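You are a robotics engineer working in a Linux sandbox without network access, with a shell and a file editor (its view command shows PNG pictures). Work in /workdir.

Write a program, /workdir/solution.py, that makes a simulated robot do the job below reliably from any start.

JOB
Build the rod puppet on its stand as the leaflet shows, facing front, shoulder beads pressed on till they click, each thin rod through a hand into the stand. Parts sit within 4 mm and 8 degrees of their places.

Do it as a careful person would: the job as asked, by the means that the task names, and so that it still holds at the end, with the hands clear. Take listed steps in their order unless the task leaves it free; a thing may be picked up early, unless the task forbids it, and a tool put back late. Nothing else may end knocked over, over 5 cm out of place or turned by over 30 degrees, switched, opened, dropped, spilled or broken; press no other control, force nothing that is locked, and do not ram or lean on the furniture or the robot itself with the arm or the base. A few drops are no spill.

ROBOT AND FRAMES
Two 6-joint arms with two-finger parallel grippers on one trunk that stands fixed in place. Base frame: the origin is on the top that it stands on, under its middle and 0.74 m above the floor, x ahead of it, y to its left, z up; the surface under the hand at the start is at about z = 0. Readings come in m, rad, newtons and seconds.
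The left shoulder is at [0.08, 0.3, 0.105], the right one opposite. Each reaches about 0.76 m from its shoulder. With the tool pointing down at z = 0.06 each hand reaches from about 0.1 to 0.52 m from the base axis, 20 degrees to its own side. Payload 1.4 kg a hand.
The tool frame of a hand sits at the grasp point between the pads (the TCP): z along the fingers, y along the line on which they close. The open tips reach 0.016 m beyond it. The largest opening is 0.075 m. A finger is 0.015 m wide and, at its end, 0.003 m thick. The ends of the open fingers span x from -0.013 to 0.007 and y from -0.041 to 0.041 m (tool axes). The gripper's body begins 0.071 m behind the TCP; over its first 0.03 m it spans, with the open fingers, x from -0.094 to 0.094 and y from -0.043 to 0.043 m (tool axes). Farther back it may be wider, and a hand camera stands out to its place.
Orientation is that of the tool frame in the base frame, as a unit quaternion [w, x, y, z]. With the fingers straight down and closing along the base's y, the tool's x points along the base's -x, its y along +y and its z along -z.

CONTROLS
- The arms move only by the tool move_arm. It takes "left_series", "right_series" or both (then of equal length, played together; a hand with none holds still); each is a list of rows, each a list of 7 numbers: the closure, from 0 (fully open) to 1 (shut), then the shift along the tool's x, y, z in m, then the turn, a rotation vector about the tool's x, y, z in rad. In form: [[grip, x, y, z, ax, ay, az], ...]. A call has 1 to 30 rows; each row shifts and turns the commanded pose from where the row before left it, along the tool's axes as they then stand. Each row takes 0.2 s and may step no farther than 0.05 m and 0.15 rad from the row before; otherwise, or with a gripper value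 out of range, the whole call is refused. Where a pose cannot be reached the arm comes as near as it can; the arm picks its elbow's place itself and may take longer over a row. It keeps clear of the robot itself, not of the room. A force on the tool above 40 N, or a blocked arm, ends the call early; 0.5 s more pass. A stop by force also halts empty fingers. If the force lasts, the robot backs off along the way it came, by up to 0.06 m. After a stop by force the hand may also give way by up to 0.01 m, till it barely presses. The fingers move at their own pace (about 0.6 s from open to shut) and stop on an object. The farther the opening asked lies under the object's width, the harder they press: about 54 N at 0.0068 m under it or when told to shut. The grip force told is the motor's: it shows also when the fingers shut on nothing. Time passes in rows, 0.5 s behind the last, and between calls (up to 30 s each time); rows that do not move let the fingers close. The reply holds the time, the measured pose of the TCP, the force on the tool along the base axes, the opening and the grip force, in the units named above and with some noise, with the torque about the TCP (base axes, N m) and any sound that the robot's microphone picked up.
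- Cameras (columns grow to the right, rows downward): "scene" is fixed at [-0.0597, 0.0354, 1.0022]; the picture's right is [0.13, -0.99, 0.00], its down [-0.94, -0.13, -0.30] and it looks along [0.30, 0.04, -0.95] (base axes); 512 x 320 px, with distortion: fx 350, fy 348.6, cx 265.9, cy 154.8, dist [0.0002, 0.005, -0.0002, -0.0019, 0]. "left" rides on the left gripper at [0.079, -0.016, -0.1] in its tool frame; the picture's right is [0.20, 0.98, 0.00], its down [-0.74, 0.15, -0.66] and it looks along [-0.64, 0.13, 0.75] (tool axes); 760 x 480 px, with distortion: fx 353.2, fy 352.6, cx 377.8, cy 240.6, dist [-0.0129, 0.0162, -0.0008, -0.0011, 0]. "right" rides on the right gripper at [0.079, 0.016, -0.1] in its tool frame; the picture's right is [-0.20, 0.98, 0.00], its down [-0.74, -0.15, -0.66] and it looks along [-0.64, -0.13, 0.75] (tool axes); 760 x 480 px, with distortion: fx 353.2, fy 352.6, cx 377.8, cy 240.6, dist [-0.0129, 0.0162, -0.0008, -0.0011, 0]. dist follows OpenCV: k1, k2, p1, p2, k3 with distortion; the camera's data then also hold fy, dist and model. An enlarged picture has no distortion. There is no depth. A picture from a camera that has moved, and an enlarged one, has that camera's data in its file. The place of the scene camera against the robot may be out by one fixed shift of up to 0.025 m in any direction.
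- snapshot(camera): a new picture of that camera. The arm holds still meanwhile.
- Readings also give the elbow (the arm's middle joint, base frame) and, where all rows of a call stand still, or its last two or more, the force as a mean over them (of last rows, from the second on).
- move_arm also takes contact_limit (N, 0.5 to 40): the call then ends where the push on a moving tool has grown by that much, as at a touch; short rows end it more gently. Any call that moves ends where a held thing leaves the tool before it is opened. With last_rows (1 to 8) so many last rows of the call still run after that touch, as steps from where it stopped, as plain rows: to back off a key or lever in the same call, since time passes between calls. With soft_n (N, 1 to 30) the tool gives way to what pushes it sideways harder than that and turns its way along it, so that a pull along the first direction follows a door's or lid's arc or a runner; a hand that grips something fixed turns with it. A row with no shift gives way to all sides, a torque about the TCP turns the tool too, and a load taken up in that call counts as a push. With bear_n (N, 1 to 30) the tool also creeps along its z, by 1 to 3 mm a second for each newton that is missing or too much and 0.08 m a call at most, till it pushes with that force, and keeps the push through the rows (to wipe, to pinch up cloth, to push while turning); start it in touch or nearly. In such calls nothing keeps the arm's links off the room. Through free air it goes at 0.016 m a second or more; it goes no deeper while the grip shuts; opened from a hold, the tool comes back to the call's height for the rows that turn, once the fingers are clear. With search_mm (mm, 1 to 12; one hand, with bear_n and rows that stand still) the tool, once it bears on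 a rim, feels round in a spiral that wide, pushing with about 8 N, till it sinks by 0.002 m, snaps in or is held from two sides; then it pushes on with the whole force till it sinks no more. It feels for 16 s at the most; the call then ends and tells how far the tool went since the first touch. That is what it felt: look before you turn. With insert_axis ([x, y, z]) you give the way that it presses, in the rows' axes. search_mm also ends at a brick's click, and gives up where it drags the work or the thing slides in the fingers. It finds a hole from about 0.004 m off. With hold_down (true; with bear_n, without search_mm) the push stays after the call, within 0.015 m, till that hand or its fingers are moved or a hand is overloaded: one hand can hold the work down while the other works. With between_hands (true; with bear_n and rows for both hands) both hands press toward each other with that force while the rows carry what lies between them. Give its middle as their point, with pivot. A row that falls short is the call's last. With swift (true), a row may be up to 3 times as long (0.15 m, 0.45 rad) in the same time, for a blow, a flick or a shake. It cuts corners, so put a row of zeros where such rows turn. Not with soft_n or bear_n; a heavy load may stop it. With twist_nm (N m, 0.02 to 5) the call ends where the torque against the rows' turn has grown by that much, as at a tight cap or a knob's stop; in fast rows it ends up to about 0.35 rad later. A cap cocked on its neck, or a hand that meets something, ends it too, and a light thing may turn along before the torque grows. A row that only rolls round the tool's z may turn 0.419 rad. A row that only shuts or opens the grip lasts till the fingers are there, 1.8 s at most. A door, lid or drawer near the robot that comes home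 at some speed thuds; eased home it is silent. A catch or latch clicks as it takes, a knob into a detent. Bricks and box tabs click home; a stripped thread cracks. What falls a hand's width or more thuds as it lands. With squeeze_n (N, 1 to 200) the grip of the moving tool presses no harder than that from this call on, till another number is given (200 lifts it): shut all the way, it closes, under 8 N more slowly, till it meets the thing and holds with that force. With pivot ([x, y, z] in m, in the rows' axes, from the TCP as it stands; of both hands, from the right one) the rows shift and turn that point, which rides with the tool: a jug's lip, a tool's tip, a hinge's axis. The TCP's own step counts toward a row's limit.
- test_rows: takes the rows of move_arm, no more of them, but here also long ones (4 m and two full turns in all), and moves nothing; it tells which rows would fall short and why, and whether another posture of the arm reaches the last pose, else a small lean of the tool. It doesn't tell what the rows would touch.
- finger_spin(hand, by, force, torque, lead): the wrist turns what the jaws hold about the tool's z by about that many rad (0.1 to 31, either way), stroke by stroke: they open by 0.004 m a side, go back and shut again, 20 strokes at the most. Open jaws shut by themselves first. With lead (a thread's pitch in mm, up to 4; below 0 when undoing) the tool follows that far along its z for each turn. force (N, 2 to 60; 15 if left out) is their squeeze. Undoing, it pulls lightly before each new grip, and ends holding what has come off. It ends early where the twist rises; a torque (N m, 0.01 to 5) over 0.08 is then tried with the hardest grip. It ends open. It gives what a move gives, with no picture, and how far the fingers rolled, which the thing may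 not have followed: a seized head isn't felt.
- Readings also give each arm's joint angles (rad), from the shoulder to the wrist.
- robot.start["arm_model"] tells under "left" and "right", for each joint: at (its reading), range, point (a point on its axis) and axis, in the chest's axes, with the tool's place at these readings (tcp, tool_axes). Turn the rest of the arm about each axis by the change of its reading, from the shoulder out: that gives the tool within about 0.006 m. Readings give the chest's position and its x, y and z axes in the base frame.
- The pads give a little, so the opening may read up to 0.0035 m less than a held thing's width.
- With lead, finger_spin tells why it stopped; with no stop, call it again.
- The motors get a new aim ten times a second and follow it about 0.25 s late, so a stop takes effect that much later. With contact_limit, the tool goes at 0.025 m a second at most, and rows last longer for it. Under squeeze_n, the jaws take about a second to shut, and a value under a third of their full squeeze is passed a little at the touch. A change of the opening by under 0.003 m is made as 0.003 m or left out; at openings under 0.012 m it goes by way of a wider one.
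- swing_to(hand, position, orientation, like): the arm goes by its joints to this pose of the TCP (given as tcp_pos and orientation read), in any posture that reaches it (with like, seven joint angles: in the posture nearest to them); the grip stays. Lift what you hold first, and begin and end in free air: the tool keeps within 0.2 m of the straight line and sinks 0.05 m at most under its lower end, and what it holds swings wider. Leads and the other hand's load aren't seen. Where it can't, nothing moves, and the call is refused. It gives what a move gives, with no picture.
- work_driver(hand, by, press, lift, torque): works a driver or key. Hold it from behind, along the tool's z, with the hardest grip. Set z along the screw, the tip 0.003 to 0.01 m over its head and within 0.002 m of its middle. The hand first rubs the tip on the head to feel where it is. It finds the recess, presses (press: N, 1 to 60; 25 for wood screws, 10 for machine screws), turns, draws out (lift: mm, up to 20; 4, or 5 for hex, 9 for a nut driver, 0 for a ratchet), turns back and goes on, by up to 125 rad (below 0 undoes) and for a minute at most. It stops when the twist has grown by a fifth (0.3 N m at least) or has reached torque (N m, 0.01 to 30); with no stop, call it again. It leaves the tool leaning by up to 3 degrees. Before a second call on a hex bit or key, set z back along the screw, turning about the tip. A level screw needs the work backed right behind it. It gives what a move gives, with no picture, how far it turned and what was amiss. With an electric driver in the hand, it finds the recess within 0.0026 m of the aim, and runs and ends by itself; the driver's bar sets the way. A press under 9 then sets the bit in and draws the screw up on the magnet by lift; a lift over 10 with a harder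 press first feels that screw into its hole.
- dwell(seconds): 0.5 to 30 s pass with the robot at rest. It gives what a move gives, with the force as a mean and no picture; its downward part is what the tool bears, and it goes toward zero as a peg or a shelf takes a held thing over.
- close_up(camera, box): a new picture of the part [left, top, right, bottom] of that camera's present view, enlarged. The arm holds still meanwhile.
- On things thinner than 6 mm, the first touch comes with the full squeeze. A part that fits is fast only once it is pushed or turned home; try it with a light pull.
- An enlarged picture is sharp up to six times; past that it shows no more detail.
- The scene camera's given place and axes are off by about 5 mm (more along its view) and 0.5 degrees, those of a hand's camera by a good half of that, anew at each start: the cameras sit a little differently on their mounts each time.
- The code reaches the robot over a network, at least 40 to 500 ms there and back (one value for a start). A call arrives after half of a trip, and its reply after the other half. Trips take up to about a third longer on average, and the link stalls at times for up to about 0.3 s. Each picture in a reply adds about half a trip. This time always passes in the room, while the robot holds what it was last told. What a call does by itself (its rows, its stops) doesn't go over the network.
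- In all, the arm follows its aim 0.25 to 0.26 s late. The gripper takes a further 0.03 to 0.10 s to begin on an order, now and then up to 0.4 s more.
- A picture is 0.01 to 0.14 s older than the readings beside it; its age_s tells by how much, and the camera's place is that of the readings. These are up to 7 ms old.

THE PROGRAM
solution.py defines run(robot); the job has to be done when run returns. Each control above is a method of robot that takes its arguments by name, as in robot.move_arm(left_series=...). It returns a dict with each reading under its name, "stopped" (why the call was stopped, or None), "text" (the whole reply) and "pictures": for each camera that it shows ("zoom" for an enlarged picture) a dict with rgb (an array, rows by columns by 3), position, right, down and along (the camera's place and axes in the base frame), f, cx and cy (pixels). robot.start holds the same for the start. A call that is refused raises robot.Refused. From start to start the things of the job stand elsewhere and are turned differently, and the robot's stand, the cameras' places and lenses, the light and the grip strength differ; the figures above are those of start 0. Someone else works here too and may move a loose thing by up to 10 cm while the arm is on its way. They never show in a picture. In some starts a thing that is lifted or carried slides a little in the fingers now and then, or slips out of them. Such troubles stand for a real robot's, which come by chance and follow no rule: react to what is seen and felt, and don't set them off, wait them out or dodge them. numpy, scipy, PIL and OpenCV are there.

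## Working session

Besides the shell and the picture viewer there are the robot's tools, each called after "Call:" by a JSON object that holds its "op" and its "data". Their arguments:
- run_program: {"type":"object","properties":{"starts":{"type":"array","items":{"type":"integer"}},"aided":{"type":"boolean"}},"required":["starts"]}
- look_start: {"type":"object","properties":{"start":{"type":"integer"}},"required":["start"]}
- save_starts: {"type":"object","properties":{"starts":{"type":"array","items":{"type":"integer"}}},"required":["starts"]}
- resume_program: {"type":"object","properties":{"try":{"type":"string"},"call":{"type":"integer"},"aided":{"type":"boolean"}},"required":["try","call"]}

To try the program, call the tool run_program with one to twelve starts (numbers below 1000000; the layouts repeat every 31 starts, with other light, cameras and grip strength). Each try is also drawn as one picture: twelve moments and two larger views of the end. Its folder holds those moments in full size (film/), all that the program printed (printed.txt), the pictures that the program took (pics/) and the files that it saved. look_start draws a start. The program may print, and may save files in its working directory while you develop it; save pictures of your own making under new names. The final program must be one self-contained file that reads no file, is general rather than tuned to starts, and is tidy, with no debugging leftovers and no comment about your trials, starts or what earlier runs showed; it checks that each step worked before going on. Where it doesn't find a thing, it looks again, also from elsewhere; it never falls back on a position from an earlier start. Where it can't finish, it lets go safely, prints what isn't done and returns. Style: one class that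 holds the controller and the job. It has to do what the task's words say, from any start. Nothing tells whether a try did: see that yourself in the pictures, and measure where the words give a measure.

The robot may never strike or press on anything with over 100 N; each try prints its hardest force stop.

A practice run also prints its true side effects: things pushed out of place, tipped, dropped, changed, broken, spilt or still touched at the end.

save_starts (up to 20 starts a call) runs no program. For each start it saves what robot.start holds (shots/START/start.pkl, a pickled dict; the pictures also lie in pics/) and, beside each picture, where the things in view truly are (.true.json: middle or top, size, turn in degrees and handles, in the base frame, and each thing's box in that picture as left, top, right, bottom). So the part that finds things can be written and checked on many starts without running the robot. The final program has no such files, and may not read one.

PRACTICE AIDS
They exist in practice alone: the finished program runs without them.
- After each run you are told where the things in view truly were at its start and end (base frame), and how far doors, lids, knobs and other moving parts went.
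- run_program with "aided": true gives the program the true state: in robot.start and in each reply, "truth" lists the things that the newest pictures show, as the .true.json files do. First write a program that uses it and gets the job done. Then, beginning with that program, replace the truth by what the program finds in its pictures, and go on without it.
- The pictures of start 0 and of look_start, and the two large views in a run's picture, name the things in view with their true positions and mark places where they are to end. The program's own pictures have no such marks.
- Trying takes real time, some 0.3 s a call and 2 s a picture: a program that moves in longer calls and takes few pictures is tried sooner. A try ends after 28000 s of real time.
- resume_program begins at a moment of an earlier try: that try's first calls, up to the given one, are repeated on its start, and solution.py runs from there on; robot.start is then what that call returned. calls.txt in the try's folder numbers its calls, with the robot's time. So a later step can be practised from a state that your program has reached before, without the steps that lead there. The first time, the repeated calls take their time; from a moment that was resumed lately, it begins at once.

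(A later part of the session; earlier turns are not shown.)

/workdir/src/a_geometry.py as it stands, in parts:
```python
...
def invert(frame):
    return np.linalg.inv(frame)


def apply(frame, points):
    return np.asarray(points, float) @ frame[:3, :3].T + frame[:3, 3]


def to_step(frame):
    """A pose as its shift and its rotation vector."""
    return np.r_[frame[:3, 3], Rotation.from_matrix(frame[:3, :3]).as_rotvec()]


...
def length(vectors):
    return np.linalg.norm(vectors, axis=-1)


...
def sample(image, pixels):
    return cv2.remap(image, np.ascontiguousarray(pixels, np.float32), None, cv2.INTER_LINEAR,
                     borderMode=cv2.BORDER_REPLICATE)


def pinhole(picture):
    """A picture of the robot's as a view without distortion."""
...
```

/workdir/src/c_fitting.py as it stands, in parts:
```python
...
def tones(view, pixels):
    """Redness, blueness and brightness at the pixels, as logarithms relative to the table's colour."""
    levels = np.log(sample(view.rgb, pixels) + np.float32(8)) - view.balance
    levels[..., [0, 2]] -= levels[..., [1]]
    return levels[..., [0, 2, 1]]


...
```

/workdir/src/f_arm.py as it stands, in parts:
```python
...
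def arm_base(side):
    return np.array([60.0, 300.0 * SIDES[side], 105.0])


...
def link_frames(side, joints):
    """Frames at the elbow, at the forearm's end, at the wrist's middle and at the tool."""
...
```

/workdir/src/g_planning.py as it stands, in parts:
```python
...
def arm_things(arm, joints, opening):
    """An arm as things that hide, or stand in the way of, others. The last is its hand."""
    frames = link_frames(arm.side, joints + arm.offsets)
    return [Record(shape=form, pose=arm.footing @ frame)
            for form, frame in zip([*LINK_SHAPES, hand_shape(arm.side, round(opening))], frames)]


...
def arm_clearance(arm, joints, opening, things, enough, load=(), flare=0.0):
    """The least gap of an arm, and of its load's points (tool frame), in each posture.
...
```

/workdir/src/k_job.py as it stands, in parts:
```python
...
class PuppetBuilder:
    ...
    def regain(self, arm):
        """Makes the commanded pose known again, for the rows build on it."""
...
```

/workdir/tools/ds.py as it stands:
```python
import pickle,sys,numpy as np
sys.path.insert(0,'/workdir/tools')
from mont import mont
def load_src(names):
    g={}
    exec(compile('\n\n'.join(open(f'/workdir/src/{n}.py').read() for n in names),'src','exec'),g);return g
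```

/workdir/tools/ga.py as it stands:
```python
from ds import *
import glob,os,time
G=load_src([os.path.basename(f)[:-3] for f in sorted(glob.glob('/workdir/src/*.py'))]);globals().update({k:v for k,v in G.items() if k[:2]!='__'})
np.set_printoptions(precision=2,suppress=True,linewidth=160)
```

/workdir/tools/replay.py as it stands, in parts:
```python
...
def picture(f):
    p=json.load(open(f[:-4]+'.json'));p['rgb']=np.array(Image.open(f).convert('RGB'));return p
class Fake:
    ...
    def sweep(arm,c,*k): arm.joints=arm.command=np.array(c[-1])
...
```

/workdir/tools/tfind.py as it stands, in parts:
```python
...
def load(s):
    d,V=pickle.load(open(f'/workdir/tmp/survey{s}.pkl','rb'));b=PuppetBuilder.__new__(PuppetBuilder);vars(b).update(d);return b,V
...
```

View /workdir/tmp/m.png

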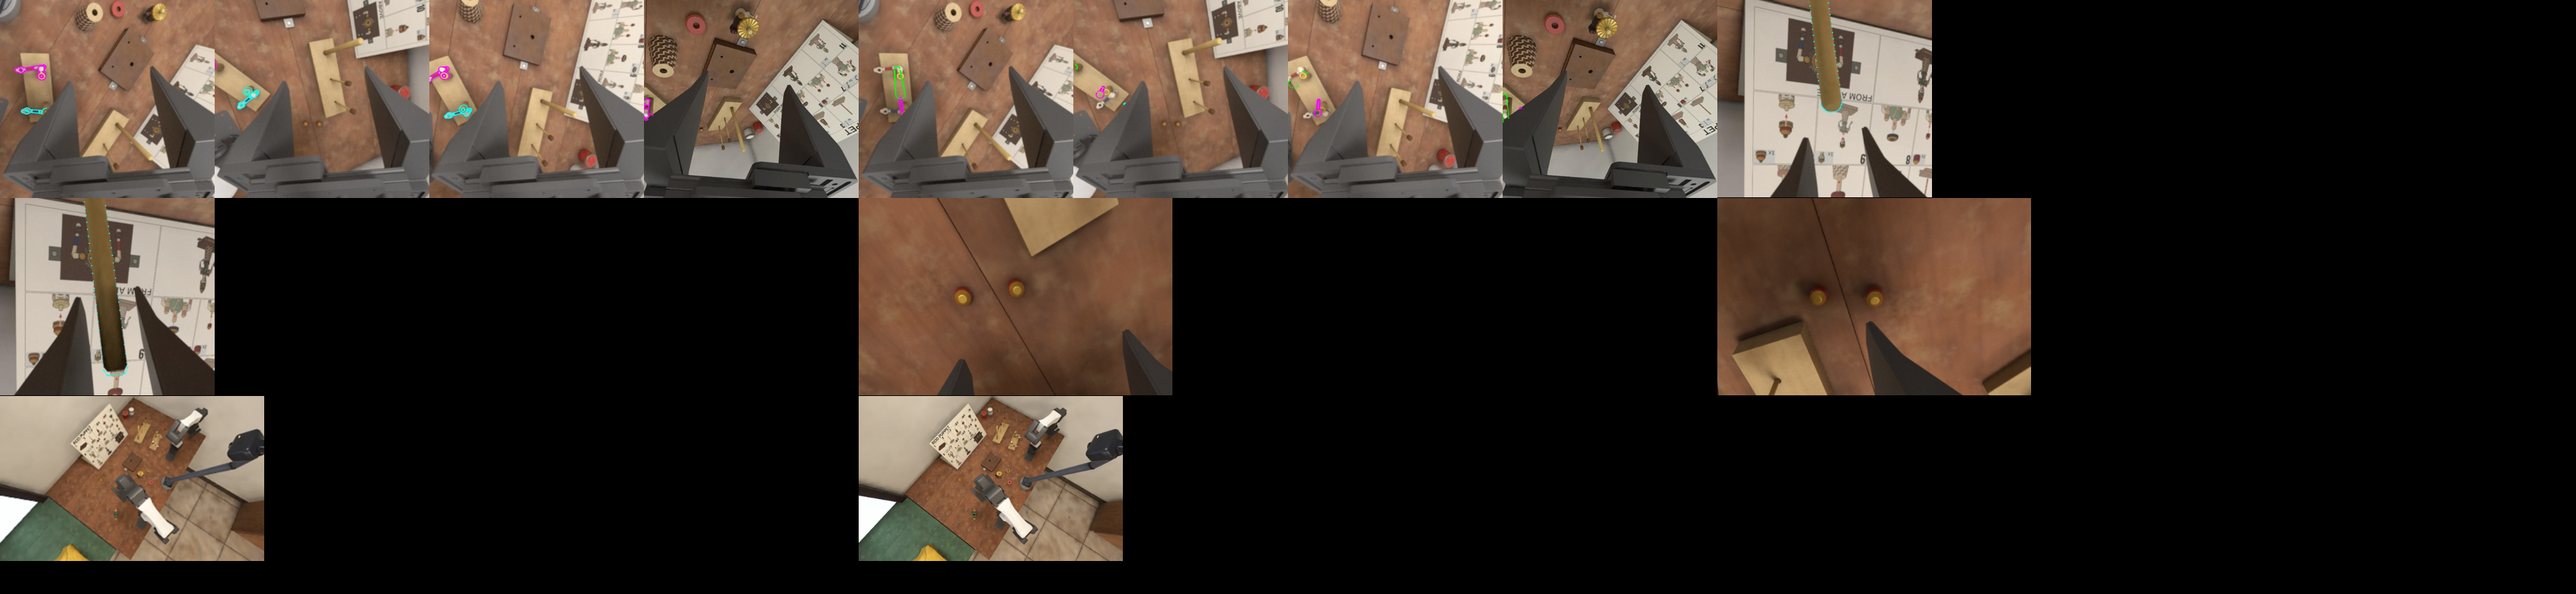

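```bash
cd /workdir && cat > solution.py <<'E'
import sys;sys.path.insert(0,'/workdir/tools')
from ga import *
def run(robot):
    b=PuppetBuilder(robot);arm,oth=b.arms
    b.sweep(oth,[oth.joints-[0,.6,0,0,0,0]]);b.sweep(arm,[arm.joints-[0,.6,0,0,0,0]]);b.regain(arm)
    b.sweep(oth,[np.array([.9,0,1.3,1.0,0,0])]);b.sweep(arm,[FOLDED])
    rng=np.random.default_rng(0);Q=rng.uniform(JOINT_LOW+.05,JOINT_HIGH-.05,(40000,6));Q[:,0]=rng.uniform(-2.2,1,len(Q))
    O=arm_things(oth,oth.joints,75)+b.room;L=[];T0=link_frames('left',arm.command)[3];n=[0,0,0]
    for q in Q:
        if arm_clearance(arm,q[None],75,[],5)[0]<1: continue
        T=link_frames('left',q)[3];g=arm_clearance(arm,q[None],75,O,100)[0]
        near=length(apply(T,[0,0,-60])-arm_base('left'))<260
        k=0 if -15<g<50 and not near else 1 if g>80 and near else 2 if g>80 else -1
        if k<0 or n[k]>=(120,300,130)[k]: continue
        n[k]+=1
        try: t=robot.test_rows(left_series=[[0,*(to_step(invert(T0)@T)/[1000,1000,1000,1,1,1]).tolist()]])['text']
        except robot.Refused as e: t='REF '+str(e)
        L.append((k,q,g,t))
    pickle.dump((L,oth.joints),open('/workdir/tmp/self.pkl','wb'))
E
cat > tmp/t.py <<'E'
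import sys;sys.path.insert(0,'/workdir/tools')
from ga import *
from replay import picture
d,_=pickle.load(open('/workdir/runs/009_start0/state_main_rod.pkl','rb'))
print({k:np.exp(v)-8 for k,v in d['balance'].items()})
v=pinhole(picture('/workdir/runs/009_start0/pics/079_zoom.png'));v.balance=d['balance']['right']
P=np.linspace((358,20),(399,405),9)[None];print(np.c_[sample(v.rgb,P)[0],tones(v,P)[0]])
E
python tmp/t.py
```

```text
{'scene': array([117.,  79.,  56.], dtype=float32), 'left': array([108.,  74.,  52.], dtype=float32), 'right': array([127.,  85.,  61.], dtype=float32)}
[[97.   71.   34.   -0.09 -0.33 -0.16]
 [94.   68.   33.   -0.08 -0.32 -0.2 ]
 [92.   67.   31.   -0.08 -0.36 -0.22]
 [92.   66.   31.   -0.07 -0.34 -0.23]
 [93.   68.   34.   -0.09 -0.29 -0.2 ]
 [68.   49.   24.   -0.08 -0.28 -0.49]
 [57.   41.   19.   -0.09 -0.3  -0.64]
 [45.   32.   14.   -0.09 -0.3  -0.84]
 [36.   25.   11.   -0.08 -0.25 -1.04]]
```

Call:
{"op": "run_program", "data": {"starts": [0]}}

```text
start 0: the program ran to its end; ended at 52 s after 555 calls; force stops 0; side effects: none; picture: runs/010_start0/film.png
truly, at the start (base frame, m): thick main rod middle [0.392, -0.166, 0.101], turned -99.0 degrees; batik puppet skirt middle [0.185, 0.06, 0.039], turned -83.0 degrees; red sash ring middle [0.247, 0.126, 0.007], turned 142.0 degrees; green puppet torso middle [0.341, 0.271, 0.027], turned -53.0 degrees; blue collar middle [0.241, 0.307, 0.006], turned -45.0 degrees; white-faced puppet head middle [0.334, 0.16, 0.036], turned 126.0 degrees; gold puppet crown middle [0.393, 0.372, 0.021], turned 37.0 degrees; red-cuffed puppet arm middle [0.117, -0.109, 0.054], turned -64.0 degrees; thin hand rod middle [0.379, -0.243, 0.07], turned -99.0 degrees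; blue-cuffed puppet arm middle [0.157, -0.192, 0.054], turned -64.0 degrees; thin hand rod middle [0.368, -0.312, 0.07], turned -99.0 degrees; red shoulder bead middle [0.26, -0.335, 0.008], turned -99.0 degrees; red shoulder bead middle [0.298, -0.358, 0.008], turned 131.0 degrees; rod holder middle [0.375, -0.239, 0.013], turned -99.0 degrees; red paint tin middle [0.604, -0.388, 0.025], turned -99.0 degrees; white paint tin middle [0.568, -0.449, 0.025], turned -59.0 degrees
truly, at the end (base frame, m): thick main rod middle [0.392, -0.166, 0.101], turned -99.0 degrees; batik puppet skirt middle [0.185, 0.06, 0.039], turned -83.0 degrees; red sash ring middle [0.247, 0.126, 0.007], turned 142.0 degrees; green puppet torso middle [0.341, 0.271, 0.027], turned -53.0 degrees; blue collar middle [0.241, 0.307, 0.006], turned -45.0 degrees; white-faced puppet head middle [0.334, 0.16, 0.036], turned 126.0 degrees; gold puppet crown middle [0.393, 0.372, 0.021], turned 37.0 degrees; red-cuffed puppet arm middle [0.117, -0.109, 0.054], turned -64.0 degrees; blue-cuffed puppet arm middle [0.157, -0.192, 0.054], turned -64.0 degrees; red shoulder bead middle [0.26, -0.335, 0.008], turned -99.0 degrees; arm holder middle [0.145, -0.146, 0.042], turned -64.0 degrees; rod holder middle [0.375, -0.239, 0.013], turned -99.0 degrees; puppet leaflet middle [0.621, -0.026, 0.133], turned -99.0 degrees
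```

```bash
cd /workdir && cat > tmp/t.py <<'E'
import sys;sys.path.insert(0,'/workdir/tools')
from ga import *
import re,collections
L,oj=pickle.load(open('/workdir/tmp/self.pkl','rb'))
C=collections.Counter(re.sub(r'-?\d+\.?\d*','#',t)[:330] for k,q,g,t in L)
for t,n in C.most_common(9): print(n,t)
E
python tmp/t.py
```

```text
305 every row is in reach
180 left hand would fall short: row # (row #: joint # at its end (# is at the shoulder); short by # m and # rad; another posture of the arm reaches the last pose)
19 left hand would fall short: row # (row #: the arm would meet the robot's body; short by # m and # rad; no clear posture reaches the last pose from here; it does with the tool turned by [#, #, #] rad about the base axes)
12 left hand would fall short: row # (row #: joint # at its end (# is at the shoulder); short by # m and # rad; no clear posture reaches the last pose from here; it does with the tool turned by [#, #, #] rad about the base axes)
12 left hand would fall short: row # (row #: joint # at its end (# is at the shoulder); short by # m and # rad; no clear posture reaches the last pose from here)
6 left hand would fall short: row # (row #: the arm would meet the other arm; short by # m and # rad; no clear posture reaches the last pose from here)
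6 left hand would fall short: row # (row #: the arm would meet the other arm; short by # m and # rad; no clear posture reaches the last pose from here; it does with the tool turned by [#, #, #] rad about the base axes)
4 left hand would fall short: row # (row #: the arm would meet the robot's body; short by # m and # rad; another posture of the arm reaches the last pose)
3 left hand would fall short: row # (row #: the arm can't take that pose from this posture; short by # m and # rad; another posture of the arm reaches the last pose)
```

```bash
cd /workdir && wc -l src/*.py tools/*.py && cat src/a_geometry.py src/b_parts.py
```

```text
   270 src/a_geometry.py
   127 src/b_parts.py
   180 src/c_fitting.py
   112 src/d_table.py
   101 src/e_finding.py
   105 src/f_arm.py
   132 src/g_planning.py
   115 src/h_choosing.py
   720 src/k_job.py
    12 tools/col.py
    10 tools/cover.py
    82 tools/dev.py
     6 tools/ds.py
    44 tools/dv.py
     9 tools/ed.py
    11 tools/errm.py
     4 tools/ga.py
    58 tools/lib.py
    61 tools/loc.py
    12 tools/mont.py
    54 tools/pfit.py
    26 tools/prep.py
    14 tools/pv.py
    33 tools/ref.py
    27 tools/replay.py
    16 tools/shades.py
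    26 tools/tfind.py
    15 tools/tplan.py
    27 tools/tplan2.py
  2409 total
"""Builds the rod puppet. Lengths are in mm and angles in rad; a pose is a 4 x 4 matrix."""
import contextlib
import functools
import itertools
from types import SimpleNamespace as Record

import cv2
import numpy as np
from scipy import ndimage
from scipy.optimize import least_squares
from scipy.spatial import ConvexHull
from scipy.spatial.transform import Rotation

UP = np.array([0.0, 0.0, 1.0])


# ---------------------------------------------------------------- poses and cameras

def pose(turn=None, place=(0, 0, 0)):
    result = np.eye(4)
    if turn is not None:
        result[:3, :3] = turn
    result[:3, 3] = place
    return result


def rotation(vector):
    return Rotation.from_rotvec(vector).as_matrix()


def shift(place):
    return pose(None, place)


def upright(x, y, yaw, z=0.0):
    return pose(rotation(UP * yaw), (x, y, z))


def yaw_of(frame):
    return np.arctan2(frame[1, 0], frame[0, 0])


def invert(frame):
    return np.linalg.inv(frame)


def apply(frame, points):
    return np.asarray(points, float) @ frame[:3, :3].T + frame[:3, 3]


def to_step(frame):
    """A pose as its shift and its rotation vector."""
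    return np.r_[frame[:3, 3], Rotation.from_matrix(frame[:3, :3]).as_rotvec()]


def from_step(step):
    return pose(rotation(step[3:]), step[:3])


def length(vectors):
    return np.linalg.norm(vectors, axis=-1)


def unit(vectors):
    vectors = np.asarray(vectors, float)
    return vectors / np.maximum(length(vectors), 1e-12)[..., None]


def swing(start, end):
    """The least rotation that takes one direction to another."""
    axis = np.cross(unit(start), unit(end))
    return rotation(unit(axis) * np.arctan2(length(axis), unit(start) @ unit(end)))


def project(view, points):
    local = (np.asarray(points, float) - view.pose[:3, 3]) @ view.pose[:3, :3]
    return view.f * local[..., :2] / np.maximum(local[..., 2:], 1.0) + view.centre


def sight_lines(view, pixels):
    flat = (np.asarray(pixels, float) - view.centre) / view.f
    return unit(np.concatenate([flat, np.ones_like(flat[..., :1])], -1)) @ view.pose[:3, :3].T


def on_level(view, pixels, height=0.0):
    """Where the pixels' lines of sight meet a level plane."""
    lines = sight_lines(view, pixels)
    return view.pose[:3, 3] + lines * (height - view.pose[2, 3]) / np.minimum(lines[..., 2:], -1e-3)


def inside(view, pixels, border=2):
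    return np.all((pixels >= border) & (pixels <= np.array(view.size) - 1 - border), -1)


def sample(image, pixels):
    return cv2.remap(image, np.ascontiguousarray(pixels, np.float32), None, cv2.INTER_LINEAR,
                     borderMode=cv2.BORDER_REPLICATE)


def pinhole(picture):
    """A picture of the robot's as a view without distortion."""
    rgb, f = picture["rgb"], picture["f"]
    centre = np.array([picture["cx"], picture["cy"]])
    if "dist" in picture:
        lens = np.array([[f, 0, centre[0]], [0, picture["fy"], centre[1]], [0, 0, 1]])
        ideal = np.array([[f, 0, centre[0]], [0, f, centre[1]], [0, 0, 1]])
        warp = cv2.initUndistortRectifyMap(lens, np.array(picture["dist"], float), None, ideal,
                                           rgb.shape[1::-1], cv2.CV_32FC1)
        rgb = cv2.remap(rgb, *warp, cv2.INTER_CUBIC, borderMode=cv2.BORDER_REPLICATE)
    axes = Rotation.from_matrix(np.c_[picture["right"], picture["down"], picture["along"]]).as_matrix()
    return Record(rgb=cv2.GaussianBlur(rgb, (0, 0), 0.6), f=f, centre=centre, size=rgb.shape[1::-1],
                  pose=pose(axes, 1000 * np.asarray(picture["position"])))


# ---------------------------------------------------------------- shapes

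TABLE, WOOD, GOLD, RED, GREEN, BLUE, WHITE, BLACK, BROWN, BATIK, GREY, BORE = range(12)
NOTHING = -1


def lathe(profile, at=(0, 0, 0), axis=UP):
    """A turned surface as cones. Profile rows: radius, height, colour up to the next row."""
    axis, cones = unit(axis), []
    for (r0, h0, colour), (r1, h1, *_) in zip(profile, profile[1:]):
        if h1 < h0:
            r0, h0, r1, h1 = r1, h1, r0, h0
        cones.append([*(np.array(at) + h0 * axis), *axis, max(h1 - h0, 1e-4), r0, r1, colour])
    return cones


def limb(start, end, r0, r1, bands):
    """A tapering stick. Bands: how far along it each colour begins."""
    axis = np.subtract(end, start)
    rows = [(r0 + far / length(axis) * (r1 - r0), far, colour) for far, colour in [*bands, (length(axis), None)]]
    return lathe(rows, start, axis)


def ball(at, radius, colour):
    angles = np.linspace(0, np.pi, 7)
    return lathe([(radius * np.sin(a), -radius * np.cos(a), colour) for a in angles], at)


def block(corners, colour):
    """A convex solid, with its faces' planes and its edges."""
    corners = np.array(corners, float)
    hull = ConvexHull(corners)
    edges = [np.intersect1d(hull.simplices[i], hull.simplices[j])
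             for i, neighbours in enumerate(hull.neighbors) for j in neighbours
             if j > i and hull.equations[i, :3] @ hull.equations[j, :3] < 0.999]
    return Record(corners=corners, planes=np.unique(hull.equations.round(5), axis=0),
                  edges=corners[np.array(edges)], colour=colour)


def box(xs, ys, zs, colour):
    return block(list(itertools.product(xs, ys, zs)), colour)


def shape(cones=(), blocks=()):
    cones = np.array(cones, float).reshape(-1, 10)
    base, axis, height, r0, r1 = cones[:, :3], cones[:, 3:6], cones[:, 6], cones[:, 7], cones[:, 8]
    rims = np.unique(np.r_[np.c_[base, axis, r0], np.c_[base + axis * height[:, None], axis, r1]].round(3), axis=0)
    points = np.concatenate([rims[:, :3], *(b.corners for b in blocks)])
    radii = np.r_[rims[:, 6], np.zeros(len(points) - len(rims))]
    middle = (points.min(0) + points.max(0)) / 2
    return Record(base=base, axis=axis, height=height, r0=r0, slope=(r1 - r0) / height,
                  colour=cones[:, 9].astype(int), rims=rims[rims[:, 6] > 0.5], blocks=list(blocks),
                  middle=middle, radius=(length(points - middle) + radii).max())


def hit_shape(form, eye, lines):
    """Depth and colour at which lines from one eye first meet a shape, all in its own frame."""
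    depth, colour = np.full(len(lines), np.inf), np.full(len(lines), NOTHING)
    if len(form.base):
        offset = eye - form.base
        level, climb = (offset * form.axis).sum(1), lines @ form.axis.T
        radius = form.r0 + form.slope * level
        a = 1 - climb ** 2 * (1 + form.slope ** 2)
        b = lines @ offset.T - climb * (level + form.slope * radius)
        c = (offset ** 2).sum(1) - level ** 2 - radius ** 2
        with np.errstate(invalid="ignore", divide="ignore"):
            root = np.sqrt(b * b - a * c)
            depths = np.stack([(-b - root) / a, (-b + root) / a])
            along = level + depths * climb
            depths = np.where((depths > 0) & (along >= 0) & (along <= form.height), depths, np.inf).min(0)
        depth = depths.min(1)
        colour = np.where(np.isfinite(depth), form.colour[depths.argmin(1)], NOTHING)
    for solid in form.blocks:
        rate = lines @ solid.planes[:, :3].T + 1e-12
        crossing = -(solid.planes[:, :3] @ eye + solid.planes[:, 3]) / rate
        enter, leave = np.where(rate < 0, crossing, -np.inf).max(1), np.where(rate > 0, crossing, np.inf).min(1)
        hit = (enter > 0) & (enter < leave) & (enter < depth)
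        depth[hit], colour[hit] = enter[hit], solid.colour
    return depth, colour


def hit_things(things, eye, lines):
    """Depth, colour and index of the thing that each line from the eye meets first."""
    depth = np.full(len(lines), np.inf)
    colour, index = np.full(len(lines), NOTHING), np.full(len(lines), -1)
    for k, thing in enumerate(things):
        towards = apply(thing.pose, thing.shape.middle) - eye
        near = np.flatnonzero(towards @ towards - np.maximum(lines @ towards, 0) ** 2 < thing.shape.radius ** 2)
        if len(near):
            found, paint = hit_shape(thing.shape, apply(invert(thing.pose), eye), lines[near] @ thing.pose[:3, :3])
            first = found < depth[near]
            depth[near[first]], colour[near[first]], index[near[first]] = found[first], paint[first], k
    return depth, colour, index


def gap_to_shape(form, points):
    """Distance from points in a shape's frame to the shape, its cones taken as solid."""
    gap = np.full(len(points), np.inf)
    if len(form.base):
        level = points @ form.axis.T - (form.base * form.axis).sum(1)
        square = (points ** 2).sum(1)[:, None] - 2 * points @ form.base.T + (form.base ** 2).sum(1)
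        radial = np.sqrt(np.maximum(square - level ** 2, 0))
        within = np.clip(level, 0, form.height)
        capped = np.hypot(np.maximum(radial - form.r0 - form.slope * within, 0), level - within)
        foot = np.clip((level + form.slope * (radial - form.r0)) / (1 + form.slope ** 2), 0, form.height)
        gap = np.minimum(capped, np.hypot(radial - form.r0 - form.slope * foot, level - foot)).min(1)
    for solid in form.blocks:
        gap = np.minimum(gap, (points @ solid.planes[:, :3].T + solid.planes[:, 3]).max(1))
    return gap


def line_points(form, eye, spacing):
    """Points and tangents along the rims, edges and side outlines of a shape, in its own frame."""
    points, tangents = [], []
    for rim in form.rims:
        across = swing(UP, rim[3:6])[:, :2].T
        angles = np.linspace(0, 2 * np.pi, int(np.clip(2 * np.pi * rim[6] / spacing, 12, 72)), endpoint=False)
        points.append(rim[:3] + rim[6] * np.c_[np.cos(angles), np.sin(angles)] @ across)
        tangents.append(np.c_[-np.sin(angles), np.cos(angles)] @ across)
    straight = [edge for solid in form.blocks for edge in solid.edges]
    creases = len(straight)
    for base, axis, height, r0, slope in zip(form.base, form.axis, form.height, form.r0, form.slope):
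        level = (eye - base) @ axis
        out = eye - base - level * axis
        cosine = (r0 + slope * level) / max(length(out), 1e-6)
        if abs(cosine) < 1 and height > 0.3 * spacing:
            ahead, aside = unit(out), np.cross(axis, unit(out))
            for sine in np.sqrt(1 - cosine ** 2) * np.array([-1, 1]):
                spoke = cosine * ahead + sine * aside
                straight.append((base + r0 * spoke, base + height * axis + (r0 + slope * height) * spoke))
    sharp = [np.zeros(len(p), bool) for p in points]
    for k, (start, end) in enumerate(straight):
        count = int(np.clip(round(length(end - start) / spacing), 1, 40))
        points.append(start + np.outer((np.arange(count) + 0.5) / count, end - start))
        tangents.append(np.tile(unit(end - start), (count, 1)))
        sharp.append(np.full(count, k < creases))
    return np.concatenate(points), np.concatenate(tangents), np.concatenate(sharp)


def visible_edges(thing, view, others):
    """The edges of a thing that a view should show: points, normals and the colours on their two sides."""
    eye = view.pose[:3, 3]
    spacing = max(1.2, 2.5 * length(apply(thing.pose, thing.shape.middle) - eye) / view.f)
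    points, tangents, sharp = line_points(thing.shape, apply(invert(thing.pose), eye), spacing)
    points, tangents = apply(thing.pose, points), tangents @ thing.pose[:3, :3].T
    shown = inside(view, project(view, points), 4)
    points, tangents, sharp = points[shown], tangents[shown], sharp[shown]
    normals = unit(np.cross(points - eye, tangents))
    lines = unit(np.r_[points - 0.03 * normals, points + 0.03 * normals] - eye)
    depth, colour, index = (a.reshape(2, -1) for a in hit_things([thing, *others], eye, lines))
    behind = np.minimum(depth - length(points - eye), 1e3)
    own = ((index == 0) & (behind < 3)).any(0)
    open_to_view = (behind > np.where(index == 0, -3, -0.3)).all(0)
    marked = (colour[0] != colour[1]) | (np.abs(behind[0] - behind[1]) > 6) | (sharp & (np.abs(behind) < 0.3).all(0))
    keep = own & open_to_view & marked
    return Record(points=points[keep], normals=normals[keep], colours=colour[:, keep])
# ---------------------------------------------------------------- the things of the job

# Each colour's shades: redness, blueness and brightness (see tones), then their deviations.
SHADES = {
    TABLE: [(0.01, 0.00, -0.07, 0.05, 0.05, 0.24)],
    WOOD: [(-0.16, -0.03, 0.53, 0.04, 0.04, 0.20), (-0.19, -0.12, 0.54, 0.05, 0.15, 0.20),
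           (-0.09, -0.16, -0.02, 0.05, 0.10, 0.25)],
    GOLD: [(0.08, -0.74, -0.19, 0.05, 0.08, 0.22), (-0.02, -0.59, 0.03, 0.05, 0.09, 0.19),
           (-0.10, -0.51, 0.34, 0.04, 0.07, 0.20), (-0.16, -0.33, 0.65, 0.06, 0.11, 0.24)],
    RED: [(0.66, -0.09, -0.99, 0.10, 0.12, 0.28), (0.50, 0.10, -0.57, 0.11, 0.10, 0.22),
          (0.30, 0.25, 0.01, 0.11, 0.05, 0.22)],
    GREEN: [(-0.49, -0.21, -0.80, 0.11, 0.07, 0.19), (-0.71, -0.07, -0.13, 0.09, 0.09, 0.27)],
    BLUE: [(-0.23, 0.42, -0.74, 0.09, 0.11, 0.29), (-0.47, 0.58, -0.37, 0.07, 0.06, 0.38)],
    WHITE: [(-0.20, 0.08, 0.18, 0.05, 0.05, 0.28), (-0.26, 0.16, 0.69, 0.04, 0.05, 0.22)],
    BLACK: [(-0.09, 0.11, -1.08, 0.10, 0.09, 0.28)],
    BROWN: [(0.06, -0.08, -0.63, 0.04, 0.05, 0.24), (-0.03, 0.03, -0.27, 0.05, 0.06, 0.19),
            (0.12, -0.15, -1.15, 0.07, 0.10, 0.25)],
    BATIK: [(0.15, -0.22, -0.93, 0.04, 0.07, 0.18), (0.05, -0.08, -0.75, 0.06, 0.07, 0.18),
            (-0.21, 0.12, 0.12, 0.05, 0.05, 0.21)],
    GREY: [(-0.29, 0.25, -0.15, 0.06, 0.08, 0.40), (-0.15, 0.10, -0.7, 0.07, 0.09, 0.30)],
    BORE: [(-0.12, 0.06, -1.20, 0.11, 0.30, 0.48), (-0.86, -0.18, -0.95, 0.06, 0.08, 0.35)],
}

# Each thing's origin is at the foot of its axis; z is up and x is its front.
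STAND_TOP = 26
SOCKET_FLOOR = 6
HAND_HOLES = {"red arm": (46, -41, STAND_TOP), "blue arm": (46, 41, STAND_TOP)}
ROD_HOLES = {"main rod": (-5, -75, SOCKET_FLOOR), "first thin rod": (-5, 0, SOCKET_FLOOR),
             "second thin rod": (-5, 70, SOCKET_FLOOR)}
POSTS = {arm: (-12, 40 * side, 72) for arm, side in (("red arm", -1), ("blue arm", 1))}
SHOULDERS = {arm: (0, 29 * side, 32) for arm, side in (("red arm", -1), ("blue arm", 1))}
HAND_RING = np.array([45.6, 10.1, -36.4])


def disc(radius, at, colour):
    return lathe([(radius, 0.02, colour), (0, 0.02)], at)


def puppet_arm(side, cuff):
    shoulder, elbow, hand = (0, 14.0 * side, 2.9), (-2.5, 17.1 * side, -36.0), HAND_RING * [1, side, 1] - 9.5 * UP
    return shape(lathe([(3.3, 0, GOLD), (7.7, 0, GOLD), (7.8, 11.6, GOLD), (6.8, 13.2, GOLD), (3.3, 13.2, BORE), (3.3, 0)])
                 + limb((0, 7 * side, 8.3), shoulder, 4.2, 5.7, [(0, WHITE)]) + ball(shoulder, 5.8, WHITE)
                 + limb(shoulder, elbow, 5.2, 4.0, [(0, WHITE), (13.9, cuff), (23.7, WHITE)]) + ball(elbow, 4.6, WHITE)
                 + limb(elbow, (40, 10.9 * side, -41.9), 4.4, 3.0, [(0, WHITE), (21.0, cuff), (37.5, WHITE)])
                 + lathe([(3.6, 0, WHITE), (5.9, 0, WHITE), (6.8, 1.6, WHITE), (6.8, 7.5, WHITE), (5.5, 9.8, WHITE),
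                          (3.6, 9.4, WHITE), (3.6, 0)], hand)
                 + ball((52.8, 10.0 * side, -41.4), 4.3, WHITE))


SHAPES = {
    "stand": shape(
        disc(6.3, (0, 0, STAND_TOP), BORE) + [c for at in HAND_HOLES.values() for c in disc(2.8, at, BORE)],
        [box((-45, 68), (-70, 70), (0, STAND_TOP), BROWN),
         box((-11.5, 11.5), (70, 92), (0, 3), GREY), box((-11.5, 11.5), (-92, -70), (0, 3), GREY)]),
    "leaflet": shape([], [block([(x, y, z) for x, z in ((0, 0), (-186, 266), (-194, 266), (-194, 0)) for y in (-210, 210)], WHITE)]),
    "rod holder": shape([], [box((-35, 35), (-110, 110), (0, 26), WOOD)]),
    "arm holder": shape(
        [c for x, y, z in POSTS.values() for c in lathe([(7.5, 15, WOOD), (7.5, z, WOOD), (2.4, z, WOOD), (2.4, 84, WOOD), (0, 84)], (x, y, 0))],
        [box((-30, 30), (-85, 85), (0, 15.1), WOOD)]),
    "main rod": shape(lathe([(0, 0, WOOD), (4.5, 0, WOOD), (6, 2.7, WOOD), (6, 187.3, WOOD), (4.5, 190, WOOD), (0, 190)])),
    "thin rod": shape(lathe([(0, 0, WOOD), (1.5, 0, WOOD), (2.5, 2, WOOD), (2.5, 110, BROWN), (6.0, 112.5, BROWN), (6.0, 124.2, BROWN),
                             (3.1, 128, BROWN), (0, 128)])),
    "skirt": shape(lathe([(6.3, 0, WOOD), (27.0, 0, BATIK), (22.9, 39, BATIK), (17.6, 78, WOOD), (6.3, 78, BORE), (6.3, 0)])),
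    "sash": shape(lathe([(6.6, 0, RED), (16.6, 0, RED), (18.9, 1.2, RED), (19.6, 11.3, RED), (17.7, 14, RED), (6.8, 14, RED),
                         (6.9, 0)])),
    "torso": shape(
        lathe([(6.3, 0, GREEN), (11, 0, GREEN), (11, 50, GREEN), (6.3, 50, BORE), (6.3, 0)])
        + [c for side in (-1, 1) for c in
           lathe([(12.0, 0, GREEN), (11.9, 9.8, GREEN), (14.4, 30.1, GREEN), (14.3, 42.8, GREEN), (10.5, 49.9, GREEN)], (0, 3.8 * side, 0))
           + disc(4, (0, 10.4 * side, 49.8), GREEN) + [c for x in (-1, 1) for c in disc(3.6, (5 * x, 8.7 * side, 49.8), GREEN)]
           + limb((0, 16 * side, 26.9), (0, 26 * side, 27.1), 5.0, 5.5, [(0, GREEN)])]
        + [c for at in SHOULDERS.values() for c in
           lathe([(0, -11.0, GOLD), (4.6, -9.3, GOLD), (7.8, -4.0, GOLD), (7.7, 0, GOLD), (3.0, 0, WOOD), (3.0, 19.7, WOOD), (2.0, 21.2, WOOD), (0, 21.5)], at)]),
    "red arm": puppet_arm(-1, RED),
    "blue arm": puppet_arm(1, BLUE),
    "bead": shape(lathe([(0, 0, RED), (5.5, 0, RED), (7.0, 2.1, RED), (7.2, 10.7, RED), (6.4, 11.9, GOLD), (3.2, 15, GOLD), (0, 15)])),
    "collar": shape(lathe([(6.3, 0, BLUE), (17.2, 0, BLUE), (17.0, 9.0, GOLD), (9.3, 12, GOLD), (6.3, 12, BORE), (6.3, 0)])),
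    "head": shape(
        lathe([(0, 0, WHITE), (11.9, 0, WHITE), (10.7, 14.0, WHITE), (11, 20)])
        + lathe([(9.2, 14, WHITE), (14.3, 20, WHITE), (16.5, 28, WHITE), (17.0, 38, WHITE), (15.2, 51)], (3.3, 0, 0))
        + [c for side in (-1, 1) for c in
           lathe([(16.4, 47.7, GOLD), (19.4, 54, GOLD), (19.1, 58.9, GOLD), (0, 60.0)], (2.4 * side, 0, 0))]
        + lathe([(5.0, 59, WOOD), (5.0, 69.2, WOOD), (3.7, 72, WOOD), (0, 72)])
        + lathe([(7.1, 17, BLACK), (14.0, 24, BLACK), (17.7, 34, BLACK), (16.9, 44, BLACK), (15.7, 51)], (-7.6, 0, 0))
        + limb((17.8, 0, 42), (26.2, 0, 31.4), 1.9, 2.5, [(0, WHITE)]) + ball((26.6, 0, 31.0), 2.6, WHITE)
        + limb((-23.0, 0, 32.0), (-30.2, 0, 44.5), 6.5, 4.8, [(0, BLACK)]) + ball((-30.2, 0, 44.7), 4.7, BLACK)
        + limb((-29.6, 0, 44.6), (-24.8, 0, 53.4), 4.5, 2.6, [(0, BLACK)])
        + [c for side in (-1, 1) for c in
           lathe([(0, 25.3, GOLD), (5.7, 31, GOLD), (6.9, 38, GOLD), (6.0, 45, GOLD), (0, 49.0)], (-3.3, 15.2 * side, 0))]),
    "crown": shape(lathe([(0, 0, GOLD), (18.1, 0, GOLD), (18.6, 12.2, GOLD), (15.5, 16.0, RED),
                          (16.2, 22.1, RED), (14.6, 24.5, GOLD), (8.9, 32.1, GOLD), (4.1, 36.0, GOLD), (5.7, 38.0, GOLD), (2.0, 42, GOLD), (0, 42)])),
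}
ROUND = {"main rod", "thin rod", "skirt", "sash", "bead", "collar", "crown"}

# The walls, and the back of the table with its tins, as seen from the stand, which is screwed to the table.
SURROUNDINGS = [box((-500, -395), (-1500, 700), (0, 1500), WHITE), box((-500, 1000), (595, 700), (0, 1500), WHITE),
                box((-400, -240), (260, 600), (0, 56), WHITE)]
LEAFLET_FOOT = (-187, -3, 0)
WORK_LOW, WORK_HIGH = np.array([-320, -580]), np.array([400, 580])


def seated(kind, parent, seat, depth):
    return Record(kind=kind, parent=parent, seat=np.array(seat, float), depth=depth)


# The parts in the leaflet's order: what each goes on, where it sits on that, and how deep it slides to get there.
STEPS = {
    "main rod": seated("main rod", "stand", (0, 0, SOCKET_FLOOR), 20),
    "skirt": seated("skirt", "main rod", (0, 0, 20), 170),
    "sash": seated("sash", "main rod", (0, 0, 98), 92),
    "torso": seated("torso", "main rod", (0, 0, 112), 78),
    "red arm": seated("red arm", "torso", SHOULDERS["red arm"], 21.5),
    "blue arm": seated("blue arm", "torso", SHOULDERS["blue arm"], 21.5),
    "first bead": seated("bead", "torso", SHOULDERS["red arm"] + 13.5 * UP, 8),
    "second bead": seated("bead", "torso", SHOULDERS["blue arm"] + 13.5 * UP, 8),
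    "collar": seated("collar", "main rod", (0, 0, 162), 28),
    "head": seated("head", "main rod", (0, 0, 174), 16),
    "crown": seated("crown", "head", (0, 0, 60), 12),
    "first thin rod": seated("thin rod", "stand", HAND_HOLES["red arm"] - 20 * UP, 20),
    "second thin rod": seated("thin rod", "stand", HAND_HOLES["blue arm"] - 20 * UP, 20),
}
THREADED_ARMS = {"first thin rod": "red arm", "second thin rod": "blue arm"}
HOLDERS = {"rod holder": ROD_HOLES, "arm holder": POSTS}


def thing_at(kind, frame, doubt=None):
    return Record(kind=kind, shape=SHAPES[kind], pose=frame, doubt=doubt, support=0.0, shown=0)
```

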